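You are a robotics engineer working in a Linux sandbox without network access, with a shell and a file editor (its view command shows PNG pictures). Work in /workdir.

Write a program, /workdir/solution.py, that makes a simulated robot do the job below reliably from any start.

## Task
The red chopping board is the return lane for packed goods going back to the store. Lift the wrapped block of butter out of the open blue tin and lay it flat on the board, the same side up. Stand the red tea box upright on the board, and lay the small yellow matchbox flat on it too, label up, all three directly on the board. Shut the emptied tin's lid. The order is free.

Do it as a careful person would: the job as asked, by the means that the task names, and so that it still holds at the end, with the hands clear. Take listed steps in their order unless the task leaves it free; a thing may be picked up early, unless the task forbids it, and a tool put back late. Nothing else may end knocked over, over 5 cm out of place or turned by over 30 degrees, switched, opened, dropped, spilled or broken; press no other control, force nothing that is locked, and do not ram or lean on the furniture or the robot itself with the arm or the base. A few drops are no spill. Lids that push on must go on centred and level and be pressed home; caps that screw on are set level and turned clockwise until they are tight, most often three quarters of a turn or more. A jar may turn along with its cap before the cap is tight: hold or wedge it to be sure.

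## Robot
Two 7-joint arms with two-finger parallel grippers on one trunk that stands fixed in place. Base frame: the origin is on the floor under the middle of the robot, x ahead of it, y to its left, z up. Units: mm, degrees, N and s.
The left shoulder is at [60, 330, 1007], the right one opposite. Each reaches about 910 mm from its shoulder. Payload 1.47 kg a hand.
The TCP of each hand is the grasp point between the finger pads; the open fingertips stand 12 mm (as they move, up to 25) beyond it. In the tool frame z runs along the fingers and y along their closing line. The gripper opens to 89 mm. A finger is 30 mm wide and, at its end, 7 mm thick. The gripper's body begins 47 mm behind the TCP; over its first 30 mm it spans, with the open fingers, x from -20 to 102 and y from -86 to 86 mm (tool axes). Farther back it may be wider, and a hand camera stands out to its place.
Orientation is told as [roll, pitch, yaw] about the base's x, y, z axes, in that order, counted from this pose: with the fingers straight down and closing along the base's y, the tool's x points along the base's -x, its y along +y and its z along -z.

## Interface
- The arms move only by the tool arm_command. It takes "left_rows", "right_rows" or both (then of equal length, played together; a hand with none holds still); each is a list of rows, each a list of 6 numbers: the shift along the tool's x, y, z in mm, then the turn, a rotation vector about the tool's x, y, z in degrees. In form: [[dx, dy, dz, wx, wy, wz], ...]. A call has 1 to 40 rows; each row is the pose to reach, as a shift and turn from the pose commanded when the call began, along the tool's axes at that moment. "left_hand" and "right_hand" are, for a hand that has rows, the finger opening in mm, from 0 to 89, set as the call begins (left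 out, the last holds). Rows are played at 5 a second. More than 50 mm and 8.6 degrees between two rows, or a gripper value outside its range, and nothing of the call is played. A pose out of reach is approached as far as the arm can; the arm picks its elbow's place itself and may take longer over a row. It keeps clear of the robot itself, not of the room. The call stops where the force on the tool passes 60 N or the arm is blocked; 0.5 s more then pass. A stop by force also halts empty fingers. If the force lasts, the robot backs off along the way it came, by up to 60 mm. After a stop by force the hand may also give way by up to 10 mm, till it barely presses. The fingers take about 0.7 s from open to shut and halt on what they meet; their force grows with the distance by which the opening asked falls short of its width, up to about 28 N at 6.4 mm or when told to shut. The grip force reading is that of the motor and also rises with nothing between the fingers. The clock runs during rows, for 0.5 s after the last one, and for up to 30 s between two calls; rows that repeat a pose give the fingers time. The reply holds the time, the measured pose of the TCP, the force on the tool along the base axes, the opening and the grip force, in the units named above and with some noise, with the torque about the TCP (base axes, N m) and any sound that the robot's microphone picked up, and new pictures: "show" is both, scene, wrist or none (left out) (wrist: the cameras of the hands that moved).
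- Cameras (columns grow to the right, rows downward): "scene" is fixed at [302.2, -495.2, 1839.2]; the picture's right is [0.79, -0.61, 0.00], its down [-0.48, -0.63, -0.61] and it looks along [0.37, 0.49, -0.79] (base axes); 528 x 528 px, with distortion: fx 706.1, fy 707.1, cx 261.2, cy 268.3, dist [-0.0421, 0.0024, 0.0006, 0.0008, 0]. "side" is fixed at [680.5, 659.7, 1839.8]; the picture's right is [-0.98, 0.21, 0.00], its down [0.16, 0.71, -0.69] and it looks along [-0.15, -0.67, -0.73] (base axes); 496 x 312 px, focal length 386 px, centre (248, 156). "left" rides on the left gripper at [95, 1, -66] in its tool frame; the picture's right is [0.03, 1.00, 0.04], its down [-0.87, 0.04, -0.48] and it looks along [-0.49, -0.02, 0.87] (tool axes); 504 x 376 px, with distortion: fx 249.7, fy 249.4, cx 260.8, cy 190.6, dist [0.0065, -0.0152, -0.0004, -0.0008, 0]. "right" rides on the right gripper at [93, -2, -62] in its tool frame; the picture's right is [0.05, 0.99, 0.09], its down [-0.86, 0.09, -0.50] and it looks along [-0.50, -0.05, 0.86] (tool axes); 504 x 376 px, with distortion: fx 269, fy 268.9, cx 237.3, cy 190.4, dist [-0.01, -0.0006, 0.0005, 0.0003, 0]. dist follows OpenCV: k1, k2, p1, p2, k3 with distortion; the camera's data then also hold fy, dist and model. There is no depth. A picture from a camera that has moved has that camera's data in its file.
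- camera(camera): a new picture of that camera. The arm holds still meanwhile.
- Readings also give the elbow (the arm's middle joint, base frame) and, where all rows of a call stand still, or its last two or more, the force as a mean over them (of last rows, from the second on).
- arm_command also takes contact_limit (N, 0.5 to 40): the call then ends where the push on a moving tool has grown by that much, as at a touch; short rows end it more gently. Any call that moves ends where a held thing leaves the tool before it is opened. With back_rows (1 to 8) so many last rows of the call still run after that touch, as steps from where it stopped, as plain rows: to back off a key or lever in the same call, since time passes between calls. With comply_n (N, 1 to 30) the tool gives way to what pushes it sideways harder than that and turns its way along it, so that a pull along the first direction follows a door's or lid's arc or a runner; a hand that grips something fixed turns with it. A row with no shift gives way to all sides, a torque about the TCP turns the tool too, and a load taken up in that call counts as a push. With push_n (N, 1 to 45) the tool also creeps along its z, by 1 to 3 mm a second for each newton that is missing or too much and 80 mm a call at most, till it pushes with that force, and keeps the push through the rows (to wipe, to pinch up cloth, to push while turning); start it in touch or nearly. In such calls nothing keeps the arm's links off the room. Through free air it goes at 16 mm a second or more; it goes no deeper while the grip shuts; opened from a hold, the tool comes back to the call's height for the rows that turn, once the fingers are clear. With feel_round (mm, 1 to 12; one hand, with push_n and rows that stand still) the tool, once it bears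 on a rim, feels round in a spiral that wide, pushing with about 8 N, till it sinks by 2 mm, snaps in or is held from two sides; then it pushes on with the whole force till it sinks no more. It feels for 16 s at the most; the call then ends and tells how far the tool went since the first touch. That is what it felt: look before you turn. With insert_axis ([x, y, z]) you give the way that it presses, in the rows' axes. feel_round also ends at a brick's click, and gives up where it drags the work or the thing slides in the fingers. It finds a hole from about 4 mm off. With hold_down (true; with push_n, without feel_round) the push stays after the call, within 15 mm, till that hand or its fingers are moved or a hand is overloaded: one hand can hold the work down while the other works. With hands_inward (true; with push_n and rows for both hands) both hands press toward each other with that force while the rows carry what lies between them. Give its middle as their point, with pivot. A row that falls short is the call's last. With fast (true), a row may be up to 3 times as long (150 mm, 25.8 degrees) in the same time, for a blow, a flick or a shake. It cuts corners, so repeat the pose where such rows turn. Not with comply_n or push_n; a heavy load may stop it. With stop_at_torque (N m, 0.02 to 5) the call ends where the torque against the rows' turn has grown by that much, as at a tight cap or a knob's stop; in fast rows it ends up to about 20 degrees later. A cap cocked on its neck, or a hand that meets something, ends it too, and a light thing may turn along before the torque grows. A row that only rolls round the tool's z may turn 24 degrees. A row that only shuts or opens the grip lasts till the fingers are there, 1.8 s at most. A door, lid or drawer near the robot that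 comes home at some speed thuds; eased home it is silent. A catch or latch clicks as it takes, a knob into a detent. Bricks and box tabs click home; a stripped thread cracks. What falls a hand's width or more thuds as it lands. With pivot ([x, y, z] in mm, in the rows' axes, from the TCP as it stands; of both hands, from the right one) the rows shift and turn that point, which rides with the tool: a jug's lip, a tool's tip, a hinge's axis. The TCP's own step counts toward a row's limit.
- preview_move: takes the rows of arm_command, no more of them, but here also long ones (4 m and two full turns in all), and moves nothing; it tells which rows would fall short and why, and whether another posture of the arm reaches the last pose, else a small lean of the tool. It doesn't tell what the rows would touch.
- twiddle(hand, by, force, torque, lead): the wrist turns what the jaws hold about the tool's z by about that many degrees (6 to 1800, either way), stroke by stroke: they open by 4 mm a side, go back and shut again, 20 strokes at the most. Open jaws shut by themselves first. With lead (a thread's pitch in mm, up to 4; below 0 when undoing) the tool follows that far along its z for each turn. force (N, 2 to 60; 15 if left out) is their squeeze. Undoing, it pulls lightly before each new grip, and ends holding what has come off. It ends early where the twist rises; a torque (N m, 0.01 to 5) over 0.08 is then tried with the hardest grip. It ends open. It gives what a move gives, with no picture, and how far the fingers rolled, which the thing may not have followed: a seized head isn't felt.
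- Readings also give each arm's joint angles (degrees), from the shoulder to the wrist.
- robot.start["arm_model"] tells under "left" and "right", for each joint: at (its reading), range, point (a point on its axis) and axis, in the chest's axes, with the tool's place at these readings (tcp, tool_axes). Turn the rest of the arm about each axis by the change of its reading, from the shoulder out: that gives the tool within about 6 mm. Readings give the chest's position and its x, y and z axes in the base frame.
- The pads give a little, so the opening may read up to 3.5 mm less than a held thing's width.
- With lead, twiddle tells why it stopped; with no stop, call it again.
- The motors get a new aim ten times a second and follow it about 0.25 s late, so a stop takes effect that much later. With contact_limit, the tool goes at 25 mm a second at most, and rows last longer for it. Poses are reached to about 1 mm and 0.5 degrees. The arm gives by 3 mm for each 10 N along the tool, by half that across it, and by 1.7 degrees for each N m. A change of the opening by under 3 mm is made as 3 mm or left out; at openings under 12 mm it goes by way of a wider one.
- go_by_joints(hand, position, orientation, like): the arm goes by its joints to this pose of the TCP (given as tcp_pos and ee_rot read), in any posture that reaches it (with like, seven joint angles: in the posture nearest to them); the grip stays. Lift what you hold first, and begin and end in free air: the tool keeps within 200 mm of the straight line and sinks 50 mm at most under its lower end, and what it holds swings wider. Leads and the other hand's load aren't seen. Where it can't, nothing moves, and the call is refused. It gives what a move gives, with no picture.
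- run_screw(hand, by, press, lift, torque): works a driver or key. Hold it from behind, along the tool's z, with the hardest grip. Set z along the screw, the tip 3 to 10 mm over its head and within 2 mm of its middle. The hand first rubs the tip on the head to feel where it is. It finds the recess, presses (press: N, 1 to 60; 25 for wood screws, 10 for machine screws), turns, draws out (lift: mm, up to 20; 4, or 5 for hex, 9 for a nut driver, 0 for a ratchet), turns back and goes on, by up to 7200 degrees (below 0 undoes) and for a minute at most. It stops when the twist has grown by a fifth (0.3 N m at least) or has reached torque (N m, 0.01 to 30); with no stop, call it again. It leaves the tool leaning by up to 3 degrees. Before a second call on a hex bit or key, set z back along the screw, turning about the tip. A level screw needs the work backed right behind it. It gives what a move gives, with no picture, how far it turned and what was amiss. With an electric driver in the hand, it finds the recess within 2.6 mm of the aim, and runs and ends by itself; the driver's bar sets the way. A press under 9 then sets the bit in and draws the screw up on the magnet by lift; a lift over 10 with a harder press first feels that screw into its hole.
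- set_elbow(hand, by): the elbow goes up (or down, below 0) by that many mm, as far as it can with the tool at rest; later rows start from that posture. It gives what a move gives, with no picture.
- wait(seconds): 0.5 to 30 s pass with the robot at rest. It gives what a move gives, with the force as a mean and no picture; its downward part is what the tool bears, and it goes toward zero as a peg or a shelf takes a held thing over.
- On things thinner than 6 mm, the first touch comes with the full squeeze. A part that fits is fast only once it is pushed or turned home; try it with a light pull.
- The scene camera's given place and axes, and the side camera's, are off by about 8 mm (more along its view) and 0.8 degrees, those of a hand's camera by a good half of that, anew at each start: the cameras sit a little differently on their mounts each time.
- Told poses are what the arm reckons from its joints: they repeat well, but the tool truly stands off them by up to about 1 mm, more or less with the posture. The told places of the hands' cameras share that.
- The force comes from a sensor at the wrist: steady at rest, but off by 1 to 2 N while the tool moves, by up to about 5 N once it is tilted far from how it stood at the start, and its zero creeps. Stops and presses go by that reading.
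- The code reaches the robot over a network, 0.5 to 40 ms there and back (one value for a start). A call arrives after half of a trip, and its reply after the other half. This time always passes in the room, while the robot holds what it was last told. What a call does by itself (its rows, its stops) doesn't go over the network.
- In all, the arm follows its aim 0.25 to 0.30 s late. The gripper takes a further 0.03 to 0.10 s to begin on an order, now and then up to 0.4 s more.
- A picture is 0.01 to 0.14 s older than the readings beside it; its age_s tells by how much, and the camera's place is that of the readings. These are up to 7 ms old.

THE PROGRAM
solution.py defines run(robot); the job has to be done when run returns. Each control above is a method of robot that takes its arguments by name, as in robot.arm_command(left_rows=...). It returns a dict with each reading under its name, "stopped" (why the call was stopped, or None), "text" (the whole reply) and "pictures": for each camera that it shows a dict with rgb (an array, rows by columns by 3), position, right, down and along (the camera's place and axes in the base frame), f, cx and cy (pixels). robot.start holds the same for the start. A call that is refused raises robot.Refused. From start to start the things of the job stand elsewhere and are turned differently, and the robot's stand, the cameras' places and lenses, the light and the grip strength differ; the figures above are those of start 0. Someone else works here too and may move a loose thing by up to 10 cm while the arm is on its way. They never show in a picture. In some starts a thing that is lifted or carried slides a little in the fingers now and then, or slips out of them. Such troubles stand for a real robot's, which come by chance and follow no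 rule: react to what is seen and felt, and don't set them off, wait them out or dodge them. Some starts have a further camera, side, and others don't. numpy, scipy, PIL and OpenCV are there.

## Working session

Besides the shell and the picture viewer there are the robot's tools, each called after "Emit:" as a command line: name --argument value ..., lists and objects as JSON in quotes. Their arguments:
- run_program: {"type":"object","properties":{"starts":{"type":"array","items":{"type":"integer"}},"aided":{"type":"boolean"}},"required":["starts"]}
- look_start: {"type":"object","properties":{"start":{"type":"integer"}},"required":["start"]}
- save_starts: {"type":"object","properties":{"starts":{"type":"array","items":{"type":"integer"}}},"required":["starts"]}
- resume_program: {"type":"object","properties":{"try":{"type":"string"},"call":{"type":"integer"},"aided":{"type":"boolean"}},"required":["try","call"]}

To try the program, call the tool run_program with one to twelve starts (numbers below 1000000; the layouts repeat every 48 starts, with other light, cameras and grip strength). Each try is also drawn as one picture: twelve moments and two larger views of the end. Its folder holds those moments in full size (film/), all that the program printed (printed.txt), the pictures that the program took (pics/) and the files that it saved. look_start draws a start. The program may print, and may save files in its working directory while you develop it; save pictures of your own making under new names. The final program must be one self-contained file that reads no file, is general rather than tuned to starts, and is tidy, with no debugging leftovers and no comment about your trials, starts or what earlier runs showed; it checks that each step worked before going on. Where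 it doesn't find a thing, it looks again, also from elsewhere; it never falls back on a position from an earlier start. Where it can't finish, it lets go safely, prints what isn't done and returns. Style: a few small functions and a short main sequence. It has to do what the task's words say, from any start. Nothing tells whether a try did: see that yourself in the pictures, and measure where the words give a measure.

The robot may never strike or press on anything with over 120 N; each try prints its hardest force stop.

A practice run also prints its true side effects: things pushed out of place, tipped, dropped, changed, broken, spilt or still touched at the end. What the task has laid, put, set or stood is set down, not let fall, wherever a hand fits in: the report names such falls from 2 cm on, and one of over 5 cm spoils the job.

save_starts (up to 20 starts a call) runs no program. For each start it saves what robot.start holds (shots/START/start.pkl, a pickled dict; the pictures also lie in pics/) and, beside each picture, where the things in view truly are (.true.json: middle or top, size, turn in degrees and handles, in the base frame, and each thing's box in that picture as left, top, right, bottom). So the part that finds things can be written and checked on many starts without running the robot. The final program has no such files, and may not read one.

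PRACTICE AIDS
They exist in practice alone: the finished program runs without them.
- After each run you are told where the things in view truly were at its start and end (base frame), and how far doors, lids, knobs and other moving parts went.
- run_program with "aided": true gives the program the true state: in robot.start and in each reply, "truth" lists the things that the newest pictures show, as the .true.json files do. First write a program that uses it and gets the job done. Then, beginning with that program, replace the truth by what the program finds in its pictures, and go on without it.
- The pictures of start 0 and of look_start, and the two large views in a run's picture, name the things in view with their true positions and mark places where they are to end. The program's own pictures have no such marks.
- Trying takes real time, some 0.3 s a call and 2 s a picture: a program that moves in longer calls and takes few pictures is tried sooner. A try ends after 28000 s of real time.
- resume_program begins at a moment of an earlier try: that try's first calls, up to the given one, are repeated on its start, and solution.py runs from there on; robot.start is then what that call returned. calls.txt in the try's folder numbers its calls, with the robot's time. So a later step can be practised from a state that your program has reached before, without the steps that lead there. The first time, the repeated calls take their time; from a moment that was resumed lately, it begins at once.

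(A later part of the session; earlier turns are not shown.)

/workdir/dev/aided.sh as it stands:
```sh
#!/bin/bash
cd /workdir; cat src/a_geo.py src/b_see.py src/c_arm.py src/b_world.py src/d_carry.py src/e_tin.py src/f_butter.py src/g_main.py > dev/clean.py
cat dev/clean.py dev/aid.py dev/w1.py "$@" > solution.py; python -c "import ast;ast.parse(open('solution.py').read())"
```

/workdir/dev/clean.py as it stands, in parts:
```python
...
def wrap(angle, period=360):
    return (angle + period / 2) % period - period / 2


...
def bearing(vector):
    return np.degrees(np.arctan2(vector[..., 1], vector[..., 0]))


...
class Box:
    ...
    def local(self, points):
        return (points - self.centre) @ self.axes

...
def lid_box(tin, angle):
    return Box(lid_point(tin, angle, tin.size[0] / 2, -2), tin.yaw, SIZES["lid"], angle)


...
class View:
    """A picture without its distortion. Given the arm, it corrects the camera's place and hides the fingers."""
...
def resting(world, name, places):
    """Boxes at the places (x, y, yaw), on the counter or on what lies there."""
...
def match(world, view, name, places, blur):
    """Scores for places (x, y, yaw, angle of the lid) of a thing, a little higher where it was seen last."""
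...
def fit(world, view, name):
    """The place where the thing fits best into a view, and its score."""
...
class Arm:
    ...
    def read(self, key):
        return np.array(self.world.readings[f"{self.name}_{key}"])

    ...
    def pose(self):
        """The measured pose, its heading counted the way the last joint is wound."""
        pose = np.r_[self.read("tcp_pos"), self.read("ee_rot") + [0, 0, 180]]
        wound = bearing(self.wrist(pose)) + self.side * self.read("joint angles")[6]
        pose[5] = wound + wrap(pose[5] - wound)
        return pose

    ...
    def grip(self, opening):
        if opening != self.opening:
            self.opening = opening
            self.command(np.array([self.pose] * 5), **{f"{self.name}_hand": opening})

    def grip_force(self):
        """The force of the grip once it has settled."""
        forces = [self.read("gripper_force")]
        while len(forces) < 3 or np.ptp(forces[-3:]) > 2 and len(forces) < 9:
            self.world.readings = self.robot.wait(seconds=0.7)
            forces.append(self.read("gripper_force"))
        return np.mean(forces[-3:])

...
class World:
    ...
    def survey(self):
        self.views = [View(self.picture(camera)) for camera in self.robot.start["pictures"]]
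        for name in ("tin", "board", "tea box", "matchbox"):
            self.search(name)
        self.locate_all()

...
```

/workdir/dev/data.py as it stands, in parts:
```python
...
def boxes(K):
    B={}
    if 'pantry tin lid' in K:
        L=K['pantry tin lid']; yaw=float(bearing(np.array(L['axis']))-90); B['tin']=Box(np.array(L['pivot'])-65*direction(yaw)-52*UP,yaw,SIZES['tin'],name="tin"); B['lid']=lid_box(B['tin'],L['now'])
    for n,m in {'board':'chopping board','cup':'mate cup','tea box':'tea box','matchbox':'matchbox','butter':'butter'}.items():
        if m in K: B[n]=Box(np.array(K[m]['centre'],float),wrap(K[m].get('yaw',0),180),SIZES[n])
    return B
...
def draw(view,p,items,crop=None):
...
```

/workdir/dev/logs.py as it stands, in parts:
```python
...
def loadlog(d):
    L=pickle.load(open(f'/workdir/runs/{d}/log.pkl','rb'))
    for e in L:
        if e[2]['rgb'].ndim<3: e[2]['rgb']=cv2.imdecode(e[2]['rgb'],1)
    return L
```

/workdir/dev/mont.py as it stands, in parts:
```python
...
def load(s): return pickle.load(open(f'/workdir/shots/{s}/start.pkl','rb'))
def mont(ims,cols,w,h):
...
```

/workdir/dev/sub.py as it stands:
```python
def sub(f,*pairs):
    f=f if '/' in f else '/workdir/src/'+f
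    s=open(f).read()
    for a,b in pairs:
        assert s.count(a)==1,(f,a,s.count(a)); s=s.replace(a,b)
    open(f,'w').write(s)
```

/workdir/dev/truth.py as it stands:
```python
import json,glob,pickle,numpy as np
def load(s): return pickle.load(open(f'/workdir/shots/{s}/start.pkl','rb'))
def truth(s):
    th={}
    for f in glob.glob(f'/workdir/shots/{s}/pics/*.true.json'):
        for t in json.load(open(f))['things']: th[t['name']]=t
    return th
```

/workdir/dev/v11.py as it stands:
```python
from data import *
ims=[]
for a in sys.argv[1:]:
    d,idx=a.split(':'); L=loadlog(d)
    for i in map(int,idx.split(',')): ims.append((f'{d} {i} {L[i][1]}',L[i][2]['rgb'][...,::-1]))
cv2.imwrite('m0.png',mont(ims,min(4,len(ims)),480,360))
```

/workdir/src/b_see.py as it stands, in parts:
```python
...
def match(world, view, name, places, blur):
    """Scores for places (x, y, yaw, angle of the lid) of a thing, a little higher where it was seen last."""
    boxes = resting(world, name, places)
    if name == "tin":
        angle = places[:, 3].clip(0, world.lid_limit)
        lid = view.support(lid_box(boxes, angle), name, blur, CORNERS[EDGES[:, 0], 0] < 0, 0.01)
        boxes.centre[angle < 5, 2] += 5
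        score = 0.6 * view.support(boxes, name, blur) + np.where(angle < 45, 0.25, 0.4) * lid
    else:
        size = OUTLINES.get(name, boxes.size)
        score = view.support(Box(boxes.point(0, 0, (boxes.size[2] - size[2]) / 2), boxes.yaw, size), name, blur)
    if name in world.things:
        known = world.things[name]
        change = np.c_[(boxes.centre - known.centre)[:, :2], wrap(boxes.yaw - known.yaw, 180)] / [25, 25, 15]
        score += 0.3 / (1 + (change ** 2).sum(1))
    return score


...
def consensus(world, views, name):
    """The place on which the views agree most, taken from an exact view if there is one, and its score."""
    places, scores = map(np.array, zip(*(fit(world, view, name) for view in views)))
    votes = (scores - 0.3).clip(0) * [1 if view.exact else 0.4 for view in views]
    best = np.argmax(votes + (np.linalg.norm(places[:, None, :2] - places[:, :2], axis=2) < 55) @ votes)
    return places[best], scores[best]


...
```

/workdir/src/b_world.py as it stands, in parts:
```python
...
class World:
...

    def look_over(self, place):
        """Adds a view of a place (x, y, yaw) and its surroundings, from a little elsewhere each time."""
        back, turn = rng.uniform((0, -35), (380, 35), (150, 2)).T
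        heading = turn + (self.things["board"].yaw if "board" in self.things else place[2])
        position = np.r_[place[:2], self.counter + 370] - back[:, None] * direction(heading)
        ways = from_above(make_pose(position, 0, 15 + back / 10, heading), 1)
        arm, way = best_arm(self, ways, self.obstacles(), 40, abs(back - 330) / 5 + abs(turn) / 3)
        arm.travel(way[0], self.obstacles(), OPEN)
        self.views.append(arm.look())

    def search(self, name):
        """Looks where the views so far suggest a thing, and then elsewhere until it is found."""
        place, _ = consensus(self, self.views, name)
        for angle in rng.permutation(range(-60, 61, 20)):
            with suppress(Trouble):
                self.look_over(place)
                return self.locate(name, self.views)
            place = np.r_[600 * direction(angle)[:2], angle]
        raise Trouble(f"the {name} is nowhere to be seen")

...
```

```bash
cd /workdir; cat > dev/a1.py <<'E'
from data import *
exec(open('/workdir/dev/clean.py').read())
L=loadlog('090_start144')
class W: counter=900; things={}; lid_limit=105; butter_lifted=False
ims=[]
for i in range(4,12):
    e=L[i]; B=boxes(e[4]); v=View(e[2]); 
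    pl,sc=fit(W,v,'tin'); print(i,e[1],pl,sc, B['tin'].centre,B['tin'].yaw,B['lid'].pitch, match(W,v,'tin',np.array([[*B['tin'].centre[:2],B['tin'].yaw,B['lid'].pitch]]),2.5))
    b=resting(W,'tin',pl)
    ims.append((f'{i} {e[1]} {sc:.2f}',draw(v,e[2],[(b,(0,0,255)),(lid_box(b,pl[3]),(0,0,255)),(B['tin'],(0,255,0)),(B['lid'],(0,255,0))])))
cv2.imwrite('m0.png',mont(ims,4,480,360))
E
dev/aided.sh; cd dev; python a1.py; cat logs.py; ls
```

```text
4 scene [ 709.8 -192.1   -5.9   87.9] 0.8817792491719563 [ 697.4 -190.8  952. ] -6.340191745909905 88.6 [0.5]
5 right [ 699.3 -194.4   -6.2  -20. ] 0.5766951580605053 [ 697.4 -190.8  952. ] -6.340191745909905 88.6 [0.6]
6 left [801.6 756.5 -17.8  45.3] 0.31643803010401544 [ 697.4 -190.8  952. ] -6.340191745909905 88.6 [0.1]
7 side [ 679.4 -192.1   -8.1   91.4] 0.9006914347137759 [ 697.4 -190.8  952. ] -6.340191745909905 88.6 [0.8]
8 right [ 714.9 -191.9  -84.5   75.9] 0.6651469972466064 [ 697.4 -190.8  952. ] -6.340191745909905 88.6 [0.4]
9 left [ 701.6 -196.7   -6.1   91.1] 0.8676539706817177 [ 697.4 -190.8  952. ] -6.340191745909905 88.6 [0.8]
10 left [ 623.3 -169.2   69.1  103. ] 0.4346119250561787 [ 697.4 -190.8  952. ] -6.340191745909905 88.6 [0.3]
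11 right [ 666.8 -201.1   65.2   87. ] 0.44377095635636854 [ 697.4 -190.8  952. ] -6.340191745909905 88.6 [0.2]
import pickle,glob,cv2,numpy as np
np.set_printoptions(precision=1,suppress=True,linewidth=200)
def loadlog(d):
    L=pickle.load(open(f'/workdir/runs/{d}/log.pkl','rb'))
    for e in L:
        if e[2]['rgb'].ndim<3: e[2]['rgb']=cv2.imdecode(e[2]['rgb'],1)
    return L
a.png
a1.py
aid.py
aided.sh
boardpos.py
cam.py
clean.py
data.py
e1.py
e2.py
e3.py
e4.py
e5.py
e6.py
e7.py
e8.py
e9.py
ends.py
fitp.py
fold.py
g1.py
g2.py
g3.py
g4.py
gb.py
gg.py
k1.py
lib.py
logs.py
m0.png
m1.png
m2.png
mont.py
mv.py
off.py
out.sh
pp.py
show.py
slips.py
src_old1
src_old2
src_old3
src_old4
src_old5
src_old6
src_old7
src_old8
stats.py
sub.py
t1.py
t10.py
t11.py
t12.py
t13.py
t14.py
t2.py
t3.py
t4.py
t5.py
t6.py
t7.py
t8.py
t9.py
tg.py
tinpos.py
tr.py
truth.py
v0.py
v1.py
v10.py
v11.py
v2.py
v3.py
v4.py
v5.py
v6.py
v7.py
v8.py
v9.py
w0.py
w1.py
x1.py
x10.py
x11.py
x12.py
x13.py
x14.py
x15.py
x2.py
x3.py
x3a.py
x4.py
x5.py
x6.py
x7.py
x8.py
x9.py
xs.py
xt.py
xw.py
```

View /workdir/dev/m0.png

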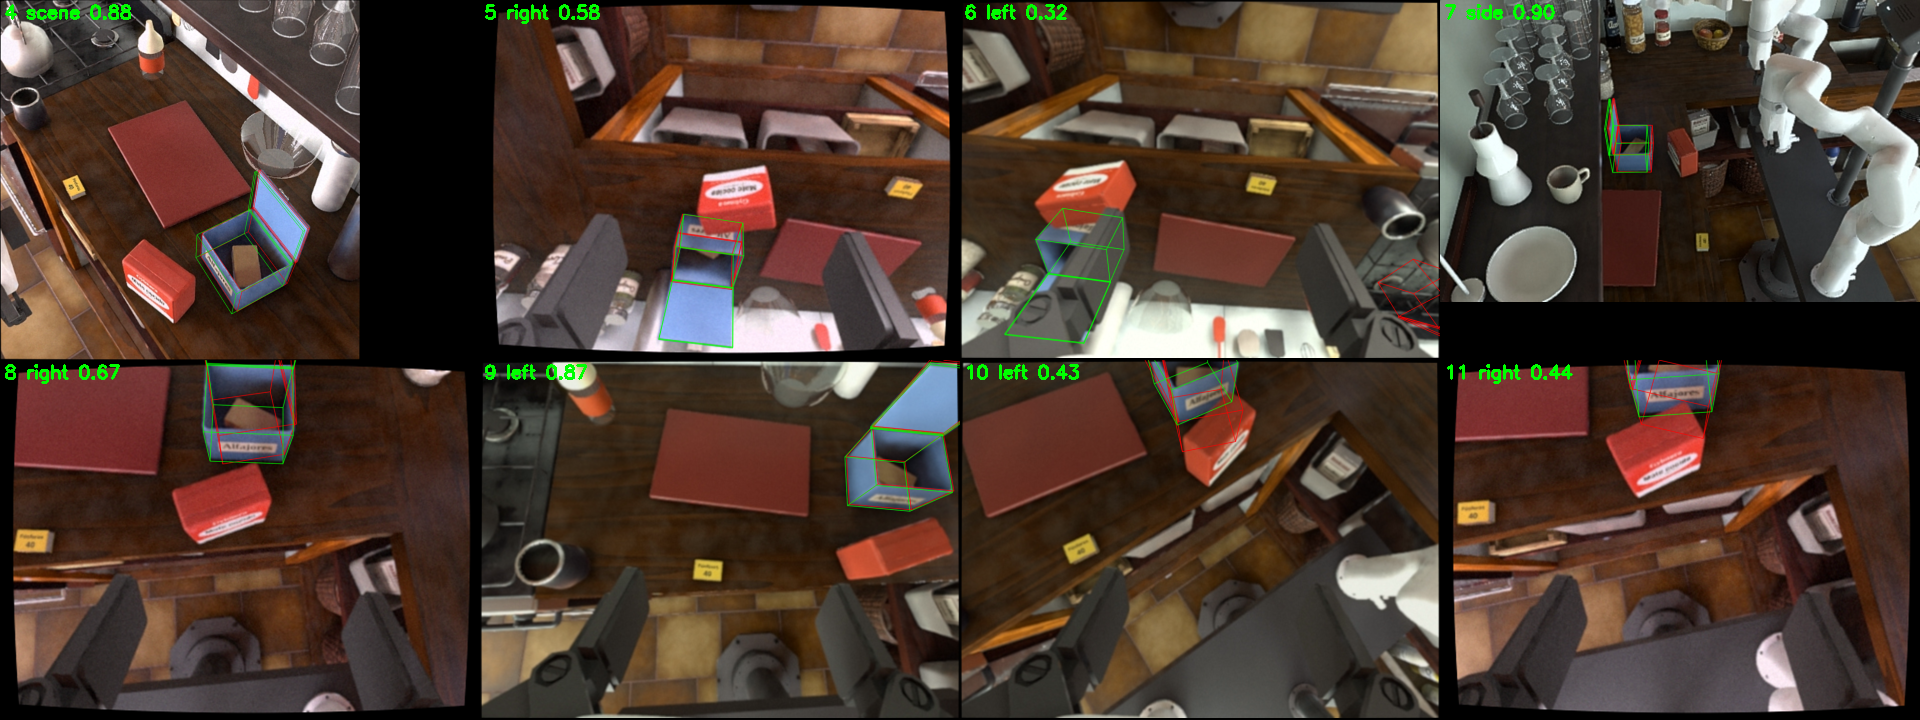

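```bash
cd /workdir; ls -la solution.py dev/clean.py
```

```text
-rw-r--r-- 1 agent agent 62993 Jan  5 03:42 dev/clean.py
-rw-r--r-- 1 agent agent 67064 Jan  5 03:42 solution.py
```

```bash
cd /workdir/dev; cat > a2.py <<'E'
from data import *
L=loadlog('090_start144')
for i in range(8,12):
    e=L[i]; print(i,e[1],e[5][e[1]+'_tcp_pos'],e[5][e[1]+'_ee_rot'],e[2]['position'],e[2]['along'],e[2]['f'],e[2]['rgb'].shape)
import glob
for d in sorted(glob.glob('../runs/089*')+glob.glob('../runs/090*')):
    L=pickle.load(open(d+'/log.pkl','rb'))
    print(d[8:],[(e[1],round(e[2]['f']),round(e[2]['cy']),round(np.degrees(np.arctan(e[2]['cy']/e[2]['f']))), round(np.degrees(np.arccos(-e[2]['along'][2])))) for e in L[:4] if e[0]=='start' and e[1] in('left','right')])
E
python a2.py; cat v10.py
```

```text
8 right [370.7, -151.4, 1270.4] [0.2, 46.0, 171.5] [ 387.3 -148.9 1381.3] [ 0.2 -0.  -1. ] 262.8 (376, 504, 3)
9 left [438.1, 188.7, 1271.0] [0.1, 48.3, 173.8] [ 449.   190.7 1378.5] [ 0.2 -0.1 -1. ] 234.7 (376, 504, 3)
10 left [283.4, 54.9, 1271.6] [-0.2, 45.5, 141.3] [ 297.7   46.9 1378.5] [ 0.1 -0.1 -1. ] 234.7 (376, 504, 3)
11 right [293.1, -131.1, 1270.9] [-0.2, 43.1, 164.6] [ 315.1 -132.5 1380.7] [ 0.1 -0.  -1. ] 262.8 (376, 504, 3)
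089_start117 [('right', 288, 193, 34, 27), ('left', 234, 189, 39, 27)]
089_start118 [('right', 248, 191, 38, 32), ('left', 241, 187, 38, 36)]
089_start119 [('right', 286, 178, 32, 32), ('left', 280, 188, 34, 36)]
089_start120 [('right', 222, 192, 41, 28), ('left', 276, 190, 34, 26)]
089_start121 [('right', 260, 182, 35, 36), ('left', 295, 187, 32, 30)]
089_start122 [('right', 229, 194, 40, 28), ('left', 241, 188, 38, 34)]
089_start123 [('right', 273, 188, 35, 30), ('left', 282, 191, 34, 34)]
089_start124 [('right', 285, 197, 35, 36), ('left', 298, 178, 31, 28)]
089_start125 [('right', 258, 194, 37, 33), ('left', 233, 199, 41, 36)]
089_start126 [('right', 280, 187, 34, 34), ('left', 258, 185, 36, 29)]
089_start127 [('right', 264, 193, 36, 29), ('left', 240, 192, 39, 36)]
089_start128 [('right', 252, 187, 37, 34), ('left', 261, 191, 36, 30)]
090_start117 [('right', 288, 193, 34, 27), ('left', 234, 189, 39, 27)]
090_start129 [('right', 241, 190, 38, 28), ('left', 256, 192, 37, 30)]
090_start130 [('right', 244, 193, 38, 33), ('left', 232, 184, 38, 31)]
090_start131 [('right', 233, 181, 38, 27), ('left', 270, 187, 35, 33)]
090_start144 [('right', 263, 189, 36, 36), ('left', 235, 187, 39, 34)]
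090_start145 [('right', 289, 197, 34, 31), ('left', 278, 184, 33, 26)]
090_start146 [('right', 287, 192, 34, 30), ('left', 247, 193, 38, 33)]
090_start147 [('right', 253, 187, 36, 29), ('left', 251, 185, 36, 32)]
090_start148 [('right', 264, 193, 36, 30), ('left', 273, 191, 35, 34)]
090_start149 [('right', 271, 181, 34, 34), ('left', 235, 177, 37, 29)]
090_start150 [('right', 280, 193, 35, 33), ('left', 280, 186, 34, 36)]
090_start151 [('right', 244, 186, 37, 30), ('left', 245, 187, 37, 34)]
from v7 import *
ims=[]
for d in ('022_start0','024_start10','024_start11'):
    L=loadlog(d)
    for e in L[:8]:
        if e[1]=='left' or (e[0]=='start' and e[1] in('scene','side')):
            B=boxes(e[4]); b=B['board']; b.yaw=wrap(b.yaw,180); v=mkview(e[1],e[2],e[5])
            x,y=np.mgrid[-400:100:2,0:600:2]
            col=v.colour(v.project(b.point(x,y,89)),1); light=np.nan_to_num(col[...,0]-abs(col[...,1]),nan=6)
            ims.append((d+e[1],cv2.cvtColor(np.uint8(np.clip((light-2.5)*80,0,255)),8)))
cv2.imwrite('m0.png',mont(ims,4,480,400))
```

```bash
cd /workdir/dev; cat v7.py; echo ------; cat v8.py; echo ------; cat v9.py; ls ../runs | wc -l; ls -d ../runs/0[78]*/log.pkl | wc -l
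```

```text
from v3 import *
def fingers(pose,shifts,side,size=(30,7,40)):
    return Box(pose[:3]+([0,side*48,12-size[2]/2]-shifts)@tool_axes(pose).T,np.full(len(shifts),pose[5]),size,-pose[4])
def calib(vs):
    def score(sh,blur): return sum(v.support(fingers(pose,sh,side),'finger',blur) for v,pose in vs for side in(1,-1))/2/len(vs)
    return climb(score,rng.normal(size=(20,3))*3,np.full(3,0.5),(5,2.5,1))
if __name__=='__main__':
  ims=[];S=[]
  for tag,c,p,B,rd in shots():
    if c in('left','right'):
        v=View(p); pose=FA(rd,c).pose; sh,s=calib([(v,pose)]); S.append([*sh,s*100])
        if len(S)%6==1: ims.append((f'{tag} {sh} {s:.2f}',draw(v,p,[(fingers(pose,sh[None],k).pick(0),(0,255,255)) for k in(1,-1)])[420:]))
  print(np.mean(S,0),np.std(S,0),np.min(S,0),np.max(S,0))
  cv2.imwrite('m0.png',mont(ims,2,960,320))
------
from v7 import *
def go(d):
    L=loadlog(d); sh={}; txt=[]
    for c in('left','right'):
        E=[e for e in L if e[1]==c and e[5][c+'_grip_width']>88][:3]
        sh[c]=calib([(View(e[2]),FA(e[5],c).pose) for e in E])[0]
        sd=np.std([calib([(View(e[2]),FA(e[5],c).pose)])[0] for e in E],0)
        txt.append(f'{d} {c} {sh[c]} sd {sd}')
    R={}
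    for i,e in enumerate(L):
        c,p,rd=e[1],e[2],e[5]
        if c not in sh or rd[c+'_tcp_pos'][2]>1190: continue
        B=boxes(e[4]); a=FA(rd,c); a.camera_shift=sh[c]; v=View(p,a); seen={t['name'] for t in e[3]}
        aim=a.pose[:3]+tool_axes(a.pose)[:,2]*70
        n=min([k for k in('tin','tea box','matchbox','butter') if k in B],key=lambda k:np.linalg.norm((B[k].centre-aim)[:2]))
        if np.linalg.norm((B[n].centre-aim)[:2])>70: continue
        inside=abs(B['tin'].local(B['butter'].centre))[:2].max()<70
        for n in(('tin','butter') if inside and n in('tin','butter') else (n,)):
            w=FW(B)
            if B[n].centre[2]-SIZES[n][2]/2>w.counter+15: continue
            w.things[n]=replace(B[n],centre=B[n].centre+rng.normal(size=3)*[5,5,0],yaw=B[n].yaw+rng.normal()*3)
            b,s=fit(w,v,n); dv=(b[:2]-B[n].centre[:2])@rotation(0,0,a.pose[5])[:2,:2]
            R.setdefault((c[0],n),[]).append([*dv,wrap(b[2]-B[n].yaw,180),np.clip(b[3],0,110)-B['lid'].pitch if n=='tin' else 0,s*100,i])
    for k,r in R.items():
        r=np.array(r); m=np.median(r,0); bad=(abs(r-m)[:,:4]>[3,3,3,5]).any(1)
        txt.append(f'   {k} n{len(r)} med {m[:5]} sd {r[~bad].std(0)[:4]} min {r[:,4].min():.0f} '+' '.join(map(str,r[bad].round().astype(int)[:5])))
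    return '\n'.join(txt)
if __name__=='__main__':
    with mp.Pool(2) as pool: print('\n'.join(pool.map(go,LOGS,1)))
------
from v7 import *
def go(d):
    L=loadlog(d); sh={}; R={}
    for c in('left','right'):
        E=[e for e in L if e[1]==c and e[5][c+'_grip_width']>88][:3]
        sh[c]=calib([(View(e[2]),FA(e[5],c).pose) for e in E])[0]
    V={}
    for i,e in enumerate(L):
        c,p,rd=e[1],e[2],e[5]
        if c not in sh: continue
        B=boxes(e[4]); a=FA(rd,c); a.camera_shift=sh[c]; v=View(p,a)
        for n in('tea box','lid','tin','butter','matchbox'):
            if n not in B or np.linalg.norm(B[n].centre-v.position)>330 or a.opening<88: continue
            if n=='lid' and B[n].pitch>1 or n=='tin' and B['lid'].pitch<50: continue
            if np.isfinite(v.colour(v.project(B[n].corners()),1)[:,0]).all() and len(V.get(n,[]))<2: V.setdefault(n,[]).append((v,B[n]))
    for n,l in V.items():
        for v,b in l:
            from scipy.optimize import minimize
            x=np.zeros(5)
            for blur in(2.5,1):
                f=lambda x:-v.support(Box((b.centre+[x[0],x[1],0])[None],np.array([b.yaw+x[2]]),np.add(b.size,[x[3],x[4],0])),'tin' if n=='lid' else n,blur)[0]
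                r=minimize(f,x,method='Nelder-Mead',options=dict(initial_simplex=x+np.r_[np.zeros((1,5)),-np.eye(5)*blur])); x=r.x
            R.setdefault(n,[]).append([*x,-100*r.fun])
    return R
if __name__=='__main__':
    with mp.Pool(2) as pool: res=pool.map(go,LOGS,1)
    for n in('tea box','lid','tin','butter','matchbox'):
        r=np.array(sum([x.get(n,[]) for x in res],[])); print(n,len(r),np.median(r,0),r.std(0))
        if n in('tea box','lid'): print(r)
209
63
```

```bash
cd /workdir/dev; cat > a3.py <<'E'
from data import *
import multiprocessing as mp
exec(open(os.environ.get('SRC','/workdir/dev/clean.py')).read())
class R:
    Refused=KeyError
def go(d):
    L=loadlog(d); n0=sum(e[0]=='start' for e in L)
    if n0<3: return ''
    B=boxes(L[2*n0+3][4])
    r=R(); r.start=dict(L[0][5],pictures={e[1]:e[2] for e in L[:n0]})
    w=World(r); it=iter(L[n0:]); cnt=[0]
    def pic(c): 
        e=next(it); w.readings=e[5]; return e[2]
    w.picture=pic
    def look(place):
        e=L[2*n0+cnt[0]]; cnt[0]+=1
        w.views.append(w.arms[e[1]=='right'].look())
    w.look_over=look
    try: w.survey()
    except Trouble as t: return f'{d} TROUBLE {t}'
    o=f'{d} looks {cnt[0]}'
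    for n in ('tin','board','tea box','matchbox','butter','cup'):
        if n not in B or n not in w.things: o+=f' {n}:{n in B}/{n in w.things}'; continue
        b=w.things[n]; e=np.linalg.norm((b.centre-B[n].centre)[:2]); y=wrap(b.yaw-B[n].yaw,360 if n=='tin' else 180)*(n!='cup')
        if e>8 or abs(y)>6: o+=f' {n}: {e:.0f}mm {y:.0f}deg'
    if abs(w.things['lid'].pitch-B['lid'].pitch)>8: o+=' lid %.0f/%.0f'%(w.things['lid'].pitch,B['lid'].pitch)
    return o
if __name__=='__main__':
    D=sys.argv[1:] or [p.split('/')[-2] for p in sorted(glob.glob('/workdir/runs/08[5-9]*/log.pkl')+glob.glob('/workdir/runs/090*/log.pkl'))]
    with mp.Pool(2) as pool: O=pool.map(go,D,1)
    print(len(O)); print('\n'.join(o for o in O if o and not o.endswith('looks 4')))
E
time python a3.py
```

```text
49
087_start100 looks 4 butter: 6mm -43deg
087_start101 looks 4 board: 11mm -0deg matchbox: 8mm 1deg butter: 11mm 3deg cup: 20mm -0deg
087_start103 looks 4 cup:False/True
087_start104 looks 4 butter: 12mm 4deg
087_start66 looks 4 butter: 12mm 76deg
087_start80 looks 4 butter: 15mm 51deg
087_start83 looks 4 butter: 16mm 2deg
087_start96 looks 4 butter: 11mm -62deg
087_start97 looks 4 matchbox: 11mm -0deg butter: 6mm 7deg cup: 14mm -0deg
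087_start98 looks 4 butter: 10mm -89deg
087_start99 looks 4 butter: 5mm -55deg cup: 10mm -0deg
088_start105 looks 4 butter: 9mm 18deg
088_start106 looks 4 matchbox: 9mm -0deg butter: 11mm 6deg cup: 9mm -0deg
088_start107 looks 4 butter: 14mm -82deg
088_start108 looks 4 tin: 11mm 0deg butter: 18mm 5deg
088_start109 looks 4 butter: 17mm 37deg
088_start110 looks 4 tin: 10mm 0deg butter: 16mm 65deg cup:False/True lid 65/93
088_start111 looks 4 butter: 24mm 2deg lid 81/92
088_start112 looks 4 butter: 8mm -0deg
088_start113 looks 4 tin: 10mm 0deg butter: 25mm -34deg lid 89/97
088_start114 looks 4 butter: 9mm 76deg cup: 8mm -0deg
088_start115 looks 4 cup:False/True
088_start116 looks 4 board: 9mm -0deg matchbox: 11mm -0deg butter: 14mm 51deg lid 88/98
089_start117 looks 4 butter: 8mm 4deg
089_start118 looks 4 butter: 12mm 54deg
089_start119 looks 4 butter: 15mm -61deg
089_start120 looks 4 butter: 9mm 2deg lid 72/85
089_start121 looks 4 butter: 3mm 43deg lid 82/104
089_start122 looks 4 cup: 9mm 0deg lid 71/102
089_start123 looks 4 tin: 13mm 0deg matchbox: 11mm -0deg butter: 13mm -25deg
089_start124 looks 4 butter: 20mm 78deg lid 55/85
089_start125 looks 4 butter: 17mm 58deg
089_start126 looks 4 butter: 9mm -11deg lid 87/96
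089_start127 looks 4 tea box: 10mm 2deg butter: 20mm -89deg cup:False/True
089_start128 looks 4 board: 10mm 0deg butter: 16mm 52deg cup: 13mm 0deg
090_start117 looks 4 butter: 17mm 29deg cup: 24mm 0deg
090_start129 looks 4 tea box: 10mm -2deg butter: 17mm 11deg
090_start130 looks 4 butter: 20mm -4deg
090_start131 looks 4 butter: 24mm -71deg
090_start144 looks 4 tin: 15mm -77deg butter: 19mm 40deg lid 74/89
090_start145 looks 4 butter: 9mm 7deg
090_start146 looks 4 tin: 11mm 0deg board: 12mm 0deg butter: 5mm -89deg
090_start147 looks 4 butter: 12mm -55deg
090_start148 looks 4 butter: 9mm -43deg
090_start149 looks 4 butter: 11mm 3deg lid 52/78
090_start150 looks 4 board: 8mm 1deg butter: 17mm 71deg cup:False/True lid 91/99
090_start151 looks 4 butter: 10mm -27deg
real	5m41.568s
user	11m0.113s
sys	0m6.355s
```

```bash
cd /workdir; cp -r src dev/src_old9; cd dev; python - <<'E'
from sub import sub
sub('b_see.py',
("""+ np.where(angle < 45, 0.25, 0.4) * lid
""","""+ np.where(angle < 45, 0.25, 0.4) * lid
        score -= (abs(wrap(boxes.yaw - bearing(places))) / 50 - 0.9).clip(0)  # it opens toward the robot
"""),
("""    best = np.argmax(votes + (np.linalg.norm(places[:, None, :2] - places[:, :2], axis=2) < 55) @ votes)
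""","""    change = places[:, None] - places
    agree = (np.linalg.norm(change[..., :2], axis=2) < 55) & (abs(wrap(change[..., 2], 180)) < 45)
    best = np.argmax(votes + agree @ votes)
"""))
sub('b_world.py',
("def look_over(self, place):","def look_over(self, place, pitch):"),
("0, 15 + back / 10, heading)","0, pitch + back / 10, heading)"),
("""                self.look_over(place)
""","""                self.look_over(place, 27 if name == "tin" else 15)  # the open lid stands high
"""))
E
./aided.sh; sed -i "s/for n in ('tin','board','tea box','matchbox','butter','cup')/for n in ('tin','board','tea box','matchbox','cup')/" a3.py; time python a3.py
```

```text
multiprocessing.pool.RemoteTraceback: 
"""
Traceback (most recent call last):
  File "/workdir/dev/a3.py", line 19, in go
    try: w.survey()
         ~~~~~~~~^^
  File "<string>", line 643, in survey
  File "<string>", line 635, in search
TypeError: go.<locals>.look() takes 1 positional argument but 2 were given
"""

The above exception was the direct cause of the following exception:

Traceback (most recent call last):
  File "/workdir/dev/a3.py", line 30, in <module>
    with mp.Pool(2) as pool: O=pool.map(go,D,1)
                               ~~~~~~~~^^^^^^^^
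TypeError: go.<locals>.look() takes 1 positional argument but 2 were given

real	0m25.907s
user	0m47.577s
sys	0m2.790s
```

```bash
cd /workdir/dev; sed -i "s/def look(place):/def look(*a):/" a3.py; time python a3.py; grep -n look_over *.py | grep -v clean.py
```

```text
49
087_start101 looks 4 board: 11mm -0deg matchbox: 8mm 1deg cup: 20mm -0deg
087_start103 looks 4 cup:False/True
087_start97 looks 4 matchbox: 11mm 0deg cup: 13mm -0deg
087_start99 looks 4 cup: 10mm -0deg
088_start105 looks 4 lid 69/77
088_start106 looks 4 matchbox: 8mm -0deg
088_start108 looks 4 tin: 11mm 0deg
088_start110 looks 4 tin: 10mm 0deg cup:False/True lid 105/93
088_start113 looks 4 tin: 10mm 0deg lid 89/97
088_start114 looks 4 cup: 9mm -0deg
088_start115 looks 4 tin: 8mm 1deg cup:False/True
088_start116 looks 4 board: 9mm -0deg matchbox: 11mm -0deg lid 87/98
089_start118 looks 4 cup: 9mm -0deg
089_start120 looks 4 lid 71/85
089_start121 looks 4 lid 87/104
089_start122 looks 4 cup: 9mm 0deg lid 72/102
089_start123 looks 4 tin: 13mm 0deg matchbox: 11mm -0deg
089_start124 looks 4 lid 55/85
089_start125 looks 4 tin: 8mm 0deg
089_start126 looks 4 lid 86/96
089_start127 looks 4 tea box: 10mm 2deg cup:False/True
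089_start128 looks 4 board: 10mm 0deg cup: 12mm 0deg
090_start117 looks 4 cup: 24mm 0deg
090_start129 looks 4 board: 22mm -1deg cup: 8mm -0deg
090_start146 looks 4 tin: 11mm 0deg board: 12mm 0deg
090_start149 looks 4 lid 57/78
090_start150 looks 4 board: 8mm 1deg cup:False/True
a3.py:18:    w.look_over=look
t7.py:10:        try: w.look_over(n); out.append('%s ok rows %d'%(n,w.rows))
real	6m3.188s
user	11m39.994s
sys	0m6.544s
```

```bash
cd /workdir; cat runs/090_start149/printed.txt | head -20; sed -n 15,60p runs/090_start149/trace.txt; sed -n 25,60p runs/090_start149/calls.txt | cut -c1-150
```

```text
bring_to_board: stopped in row 16 (left hand): the held thing left the tool; the commanded pose is now the measured one
bring_to_board: the tea box is not to be seen
bring_to_board: the tea box is not to be seen
bring_to_board: the tea box is not to be seen
bring_to_board: the tea box is not to be seen
bring_to_board: the tea box is not to be seen
bring_to_board: the right hand has no room or reach
bring_to_board: the right hand has no room or reach
bring_to_board: the right hand has no room or reach
bring_to_board: the right hand has no room or reach
bring_to_board: the right hand has no room or reach
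bring_to_board: the right hand has no room or reach
bring_to_board: the tea box is not to be seen
bring_to_board: the tea box is not to be seen
bring_to_board: the tea box is not to be seen
bring_to_board: the tea box is not to be seen
t=1316 calls 605
too long
   cup [546.5 473.4 938.9] 0.00
   see butter #11 s0.94 moved 10 err [-5.5 -1.  -0.6] 2.8 rel [ -1.7 -17.7] -4
touch_board t=64 call 25
   see tea box #12 s1.18 moved 4 err [ 0.2  0.5 -0.6] 0.3
   see tea box #13 s0.71 moved 3 err [ 1.3 -0.2 -0.6] -0.7
   grip tea box 67 69.1 5.5
pick_up tea box t=89 call 35
clear_hands t=100 call 39
   see tin #18 s1.11 moved 4 err [-0.3  1.6 -0.6] -0.2 lid 50/78
   see board #19 s1.06 moved 2 err [ 0.8  1.9 -0.6] 0.4
   see tea box #20 s0.82 moved 265 err [ 2.2 -2.2 -9.6] -1.4
   see matchbox #21 s1.20 moved 0 err [ 1.5  2.  -0.6] 0.2
   see tin #21 s1.15 moved 4 err [ 3.3  2.3 -0.6] -0.3 lid 80/78
   see board #21 s1.08 moved 1 err [ 0.7  1.4 -0.6] 0.3
   see tea box #21 s1.11 moved 0 err [ 2.3 -2.3 -9.6] -1.4
   see matchbox #21 s1.20 moved 0 err [ 1.5  2.1 -0.6] -0.0
   cup [548.2 472.1 938.9] 0.00
   see butter #21 s0.83 moved 2 err [-4.  -1.2 -0.6] 1.4 rel [ -1.9 -15.8] -6
   see tea box #22 s0.92 moved 10 err [-6.8  0.3 -9.6] -0.8
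   see tea box FAILED 0.53
clear_hands t=146 call 62
   see tin #28 s1.09 moved 5 err [-0.6  1.4 -0.6] 0.3 lid 64/78
   see board #29 s1.06 moved 1 err [ 1.3  2.2 -0.6] 0.4
   see tea box #30 s1.08 moved 9 err [ 1.7 -1.3 -9.6] -1.3
   see matchbox #31 s1.21 moved 1 err [ 2.4  2.4 -0.6] 0.2
   see tin #31 s1.14 moved 5 err [ 3.5  2.  -0.6] -0.4 lid 84/78
   see board #31 s1.08 moved 1 err [ 0.7  1.7 -0.6] 0.4
   see tea box #31 s1.11 moved 1 err [ 2.6 -1.7 -9.6] -1.4
   see matchbox #31 s1.21 moved 0 err [ 2.7  2.3 -0.6] 0.3
   cup [547.4 470.  938.9] 0.00
   see butter #31 s0.82 moved 4 err [-7.6 -2.4 -0.6] 1.0 BAD rel [ -5.8 -16.6] -6
   see tea box #32 s0.93 moved 8 err [-5.2 -1.1 -9.6] -0.9
   see tea box FAILED 0.54
clear_hands t=188 call 82
   see tin #38 s1.08 moved 4 err [-0.   0.3 -0.6] -0.1 lid 54/78
   see board #39 s1.06 moved 1 err [ 0.7  2.3 -0.6] 0.3
   see tea box #40 s1.07 moved 7 err [ 1.2 -1.1 -9.6] -1.1
   see matchbox #41 s1.19 moved 2 err [ 3.9  3.  -0.6] 0.6
   see tin #41 s1.14 moved 4 err [ 3.6  2.2 -0.6] -0.1 lid 77/78
   see board #41 s1.07 moved 1 err [ 0.1  2.1 -0.6] 0.2
   see tea box #41 s1.09 moved 1 err [ 1.8 -1.5 -9.6] -1.0
   see matchbox #41 s1.19 moved 0 err [ 4.3  3.  -0.6] 0.8
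   cup [547.7 469.  938.9] 0.00
   see butter #41 s0.86 moved 3 err [-7.2 -1.2 -0.6] 2.9 rel [ -5.5 -15.6] -4
   see tea box #42 s0.93 moved 7 err [-5.3 -1.1 -9.6] -0.8
   see tea box FAILED 0.54
25 64.4 s arm_command
26 75.3 s arm_command
27 75.3 s camera
28 76.5 s arm_command
29 81.3 s arm_command
30 81.3 s camera
31 83.6 s arm_command
32 85.4 s arm_command
33 86.6 s wait
34 87.8 s wait
35 89.4 s arm_command
36 93.3 s arm_command
37 95.0 s arm_command
38 98.2 s arm_command
39 99.9 s arm_command
40 99.9 s camera
41 100.0 s camera
42 100.0 s camera
43 100.1 s camera
44 103.3 s arm_command
45 105.0 s set_elbow
46 105.0 s camera
47 109.4 s arm_command
48 111.1 s set_elbow
49 113.4 s arm_command
50 113.4 s camera
51 117.4 s arm_command
52 117.4 s camera
53 121.2 s arm_command
54 122.8 s set_elbow
55 122.8 s camera
56 136.0 s arm_command
57 136.0 s camera
58 136.9 s arm_command
59 141.7 s arm_command
60 141.7 s camera
```

```bash
cd /workdir/dev; cat > a4.py <<'E'
from a3 import *
import a3
d=sys.argv[1]; name=sys.argv[2]
L=loadlog(d); B=boxes(L[9][4]); _f=a3.fit
def f(w,v,n):
    p,s=_f(w,v,n)
    if n==name: print(int(v.exact),B[n].local(np.r_[p[:2],0])[:2],'%.0f %.2f'%(wrap(p[2]-B[n].yaw,180),s),end=' |\n' if v is w.views[-1] else ' | ')
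    return p,s
a3.fit=f
print(B[name].centre)
for k in range(int(sys.argv[3])): print(go(d))
E
python a4.py 090_start129 board 3; python v11.py 090_start129:6,7,8,9
```

```text
[677. 252. 904.]
0 [-4.1  8. ] -0 0.86 | 0 [-156.6 -552.3] 13 0.43 | 0 [-1.5 -0.1] -0 0.83 | 0 [ -4.5 -25.5] 0 0.72 | 1 [ -2.6 -12.3] -0 0.56 |
0 [-4.1  8. ] -0 0.86 | 0 [ -37.6 -522.2] 14 0.38 | 0 [-1.6 -0. ] -1 0.83 | 0 [ -4.6 -25.5] 0 0.72 | 1 [ -2.8 -18.9] -0 0.57 | 1 [-0.4 -3. ] -0 0.83 |
0 [-3.9  7.1] -0 1.11 | 0 [-2.2  0.1] -1 0.42 | 0 [-1.4 -0.6] -0 1.13 | 0 [ -4.2 -18.6] -0 0.90 | 1 [-2.4 -2.8] -0 0.86 | 1 [-0.5 -3. ] -0 1.13 | 1 [-0.  -5.9] -0 1.05 | 1 [-203.7 -519.4] -3 0.26 |
090_start129 looks 4
0 [-4.2  7.9] -0 0.86 | 0 [ -39.  -517.8] 15 0.36 | 0 [-1.7 -0. ] -1 0.83 | 0 [ -4.3 -25.4] -0 0.72 | 1 [ -2.5 -12.7] -0 0.56 |
0 [-4.1  7.9] -0 0.86 | 0 [ -42.  -504.6] 14 0.37 | 0 [-1.5 -0.1] -1 0.83 | 0 [ -4.5 -25.6] 0 0.72 | 1 [ -2.7 -18.9] -0 0.57 | 1 [-0.4 -3.1] -0 0.83 |
0 [-4.  7.] -0 1.11 | 0 [-2.2  0.4] -1 0.42 | 0 [-1.3 -0.6] -0 1.13 | 0 [ -4.5 -18.7] -0 0.91 | 1 [-2.5 -2.9] -0 0.86 | 1 [-0.4 -3.1] -0 1.13 | 1 [-0.1 -5.8] -0 1.05 | 1 [-178.2 -564.3] 14 0.30 |
090_start129 looks 4
0 [-4.2  7.9] -0 0.86 | 0 [ -43.4 -495.8] 14 0.36 | 0 [-1.7 -0.1] -1 0.83 | 0 [ -4.3 -25.7] -0 0.72 | 1 [ -2.6 -12.1] -0 0.56 |
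0 [-4.1  8. ] -0 0.86 | 0 [ -37.7 -522.4] 14 0.38 | 0 [-1.6 -0.2] -0 0.83 | 0 [ -4.6 -25.5] 0 0.72 | 1 [ -2.8 -18.3] -0 0.57 | 1 [-0.3 -3.1] -0 0.83 |
0 [-3.7  7.1] -0 1.11 | 0 [-2.3  0.4] -1 0.42 | 0 [-1.4 -0.8] -1 1.13 | 0 [ -4.3 -18.5] -0 0.90 | 1 [-2.6 -3.1] -0 0.86 | 1 [-0.3 -3. ] -0 1.13 | 1 [ 0.1 -5.7] -0 1.05 | 1 [-203.5 -519.4] -3 0.26 |
090_start129 looks 4
```

View /workdir/dev/m0.png

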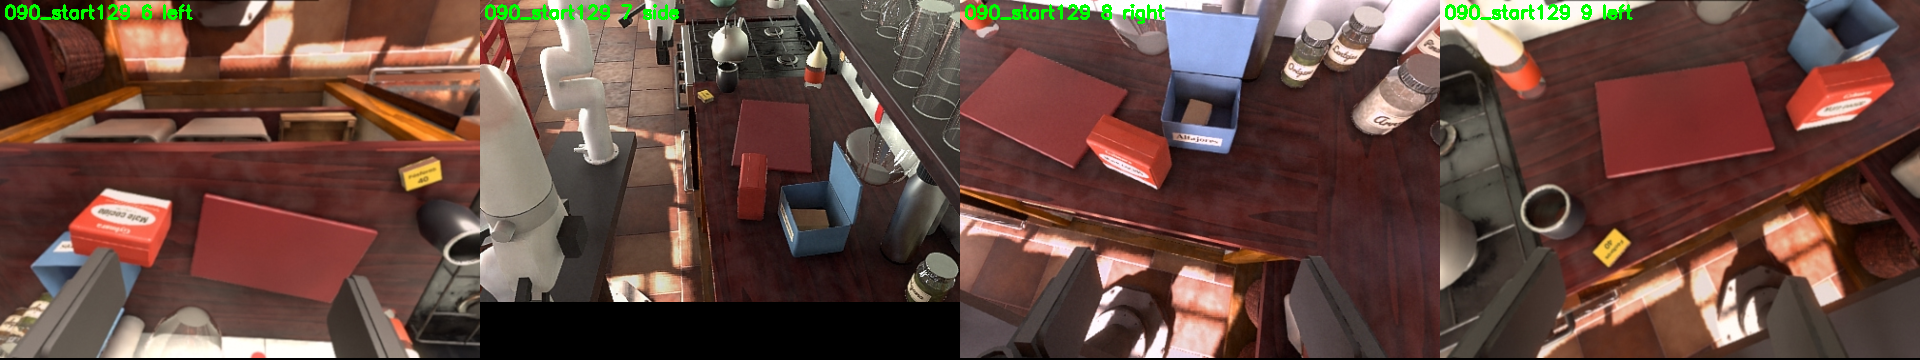

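```bash
cd /workdir; ls runs/090_start146 runs/091_start146; cat runs/090_start146/printed.txt | head; grep -n grip runs/090_start146/trace.txt | head -30; cat runs/091_start146/printed.txt; cat dev/tg.py; python dev/tg.py 08 09 2>&1 | tail -70
```

```text
runs/090_start146:
calls.txt
film
film.png
log.pkl
moves.pkl
pics
printed.txt
solution.py
trace.txt

runs/091_start146:
calls.txt
film
film.png
log.pkl
moves.pkl
printed.txt
solution.py
trace.txt
bring_to_board: the fingers did not close on the tea box
bring_to_board: no clear way for the left hand
bring_to_board: the fingers did not close on the tea box
bring_to_board: the fingers did not close on the tea box
bring_to_board: the fingers did not close on the tea box
bring_to_board: the fingers did not close on the tea box
bring_to_board: stopped in row 5 (left hand): the held thing left the tool; the commanded pose is now the measured one
bring_to_board: the fingers did not close on the tea box
bring_to_board: the fingers did not close on the tea box
bring_to_board: no clear way for the left hand
20:   grip matchbox 35 38.0 18.4
26:   grip tea box 66 65.9 0.9
51:   grip tea box 66 65.9 0.6
65:   grip tea box 66 65.9 0.5
79:   grip tea box 66 65.9 0.2
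93:   grip tea box 66 65.9 0.1
135:   grip butter 49 52.1 14.1
153:   grip butter 49 52.1 14.3
159:   grip butter 49 52.1 14.7
184:   grip tea box 66 65.9 0.7
198:   grip tea box 66 65.9 0.1
223:   grip tea box 66 65.9 0.5
237:   grip tea box 66 65.9 0.6
251:   grip tea box 66 65.9 0.6
67 66.9 0.0   F 0.1 66.9
65 65.2 1.1   F 1.1 65.2
64 64.0 0.0 crack : the held thing left the tool;  F 0.0 64.0
64.0 0.2 [ 0.1  0.2 -0.2]
t=165 calls 21
import pickle,glob,numpy as np,os
for f in sorted(glob.glob('runs/0*/moves.pkl')):
    try: M=pickle.load(open(f,'rb'))
    except Exception as e: continue
    out=[]
    for h in('left','right'):
        prev=89;last=None
        for k,r in M:
            if h+'_grip_width' not in r: continue
            w,g=r[h+'_grip_width'],r[h+'_gripper_force']
            if abs(w-prev)>0.45 and 61<w<72 and prev>w and (g>1 or (r['stopped'] and 'held' in r['stopped'])):
                out.append('%d:%.0f>%.1f/%.1f%s%s'%(k,prev,w,g,'!' if r['stopped'] else '','C' if 'crack' in str(r.get('heard')) else ''))
            prev=w
    if out: print(f.split('/')[1],*out)
063_start77 46:89>69.6/9.5 29:89>69.6/9.2
063_start81 30:89>69.4/8.2
063_start82 31:89>68.5/6.1 35:76>66.8/7.5
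064_start73 2:73>69.6/1.4 8:73>69.6/1.1 11:73>69.6/1.7 14:74>68.4/0.0!C
065_start64 2:73>69.2/0.0! 50:73>64.8/0.0!C
066_start73 2:72>66.9/3.9 5:72>67.2/2.5 8:72>66.3/1.5! 23:72>66.3/1.4 38:72>66.0/2.2 41:72>66.0/2.2 44:72>66.0/2.4 47:72>66.0/2.6 50:72>66.0/2.4 53:72>66.0/1.4! 56:72>66.0/2.3 59:72>65.7/1.8 80:76>66.0/1.3 122:72>65.1/3.5 125:72>65.1/4.0 128:72>65.1/4.2 131:72>65.1/3.8 134:72>64.8/2.2!C
067_start64 2:72>67.7/6.1 5:72>66.8/2.2! 8:72>65.6/0.1!C
070_start73 2:72>68.4/5.4 5:72>68.1/3.4 8:72>68.1/2.8 11:72>67.5/4.1 14:72>68.1/3.2
071_start64 2:72>68.3/3.6 5:72>67.7/2.5! 8:72>67.7/2.3 11:72>67.2/4.4 14:72>67.7/2.0 17:72>67.7/1.8 20:72>67.7/2.1 23:72>67.7/2.0 26:72>67.2/3.7 29:72>67.7/2.7 32:72>67.7/1.8 35:72>66.8/0.1!C
072_start52 2:72>68.6/5.3 5:72>68.2/6.7 8:72>68.2/6.5 11:72>68.2/6.3 14:72>68.2/6.5 17:72>68.2/5.9 20:72>68.2/6.2 23:72>68.2/6.5 26:72>68.6/6.2 29:72>68.6/5.1 32:72>68.6/4.9 35:72>68.6/5.3 38:72>68.2/6.4 41:72>68.2/6.4 44:72>68.2/6.2 47:72>68.2/6.2 50:72>68.6/5.8 53:72>68.6/4.2 56:72>68.6/4.7 59:72>68.2/5.5 62:72>68.6/5.9 65:72>68.6/4.6 68:72>68.2/5.4 71:72>68.2/6.3 74:72>68.2/6.2
074_start50 46:73>68.4/4.1
074_start53 30:73>69.6/4.5 128:68>61.5/1.1
074_start56 49:73>69.6/7.9
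074_start59 30:73>68.8/3.2
074_start64 31:73>68.3/3.7
074_start66 29:73>68.6/4.9 33:69>66.7/0.0!
074_start67 48:73>68.6/4.7
074_start73 47:73>68.7/3.9
074_start74 30:73>69.7/6.5
074_start76 30:73>68.8/4.0 33:69>68.0/5.8
074_start78 30:73>69.9/6.0
074_start79 29:73>69.2/7.7
087_start100 31:73>68.6/8.1
087_start101 37:73>69.3/5.2
087_start103 31:73>69.2/5.8
087_start104 47:73>69.3/5.6
087_start66 29:73>68.6/4.9
087_start80 31:73>69.6/6.2
087_start83 31:73>69.2/5.1
087_start96 35:73>68.8/4.8
087_start97 49:73>68.7/6.9
087_start98 71:73>68.8/4.9
087_start99 51:73>69.4/6.6
088_start105 30:73>69.2/9.0
088_start106 32:73>69.6/10.8
088_start107 51:73>69.6/6.1
088_start108 28:73>69.4/8.7
088_start109 28:73>69.7/9.3 85:68>61.2/1.1
088_start110 29:73>68.7/4.3
088_start111 58:73>69.2/5.0
088_start112 31:73>69.6/6.1
088_start113 50:73>69.1/5.2
088_start114 31:73>68.3/4.4
088_start115 47:73>69.0/5.9
088_start116 29:73>69.6/6.7
089_start117 46:73>69.6/9.0 79:73>69.9/9.2
089_start118 52:73>68.9/5.4 58:69>68.3/5.3! 101:68>61.9/1.3
089_start119 54:73>68.9/4.0
089_start120 28:73>69.6/6.1
089_start121 47:73>69.5/6.2
089_start122 33:73>69.6/6.1
089_start123 52:73>69.3/5.7
089_start124 30:73>69.2/6.1
089_start125 48:73>70.0/11.5 30:73>69.6/10.4
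089_start126 32:73>68.8/3.8
089_start127 31:73>68.9/4.2 34:69>68.4/3.3
089_start128 52:73>69.5/7.6
090_start117 50:73>69.6/9.3 53:70>67.3/0.1! 76:73>69.6/8.9
090_start129 30:73>69.0/7.9
090_start130 30:73>69.2/4.9
090_start131 34:73>68.3/3.8 37:69>68.3/3.7 38:68>66.9/0.1! 64:73>68.3/3.3 68:74>68.0/4.7
090_start144 30:73>68.8/5.1
090_start145 51:73>69.5/6.1 55:70>67.1/0.0! 80:73>69.5/6.1
090_start146 49:72>66.3/0.1!
090_start147 53:73>68.8/3.2
090_start148 31:73>69.5/7.8
090_start149 32:73>69.1/5.8 36:69>66.5/0.0!
090_start150 32:73>69.5/8.5
090_start151 29:73>69.5/7.7
091_start146 10:75>65.2/1.1 14:76>64.0/0.0!C
```

```bash
cd /workdir; cat > dev/x16.py <<'E'
def _run(robot):
    w=World(robot); a=min(w.arms,key=lambda a:a.pose[2]); a.opening=89
    def g(o):
        a.grip(o); print('%.1f:%.1f/%.1f%s%s'%(o,a.read('grip_width'),a.read('gripper_force'),w.readings.get('heard') or '','!' if w.readings['stopped'] else ''),end=' ')
    for k in range(14):
        for o in SEQ: g(o)
        print('F %.1f'%a.grip_force())
SEQ=(73,70,67)
E
dev/aided.sh dev/x16.py; sed -n 44,51p runs/090_start146/calls.txt
```

```text
44 113.3 s camera
45 114.3 s arm_command
46 119.1 s arm_command
47 119.1 s camera
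48 121.1 s arm_command
49 122.7 s arm_command
50 123.9 s wait
51 125.1 s wait
```

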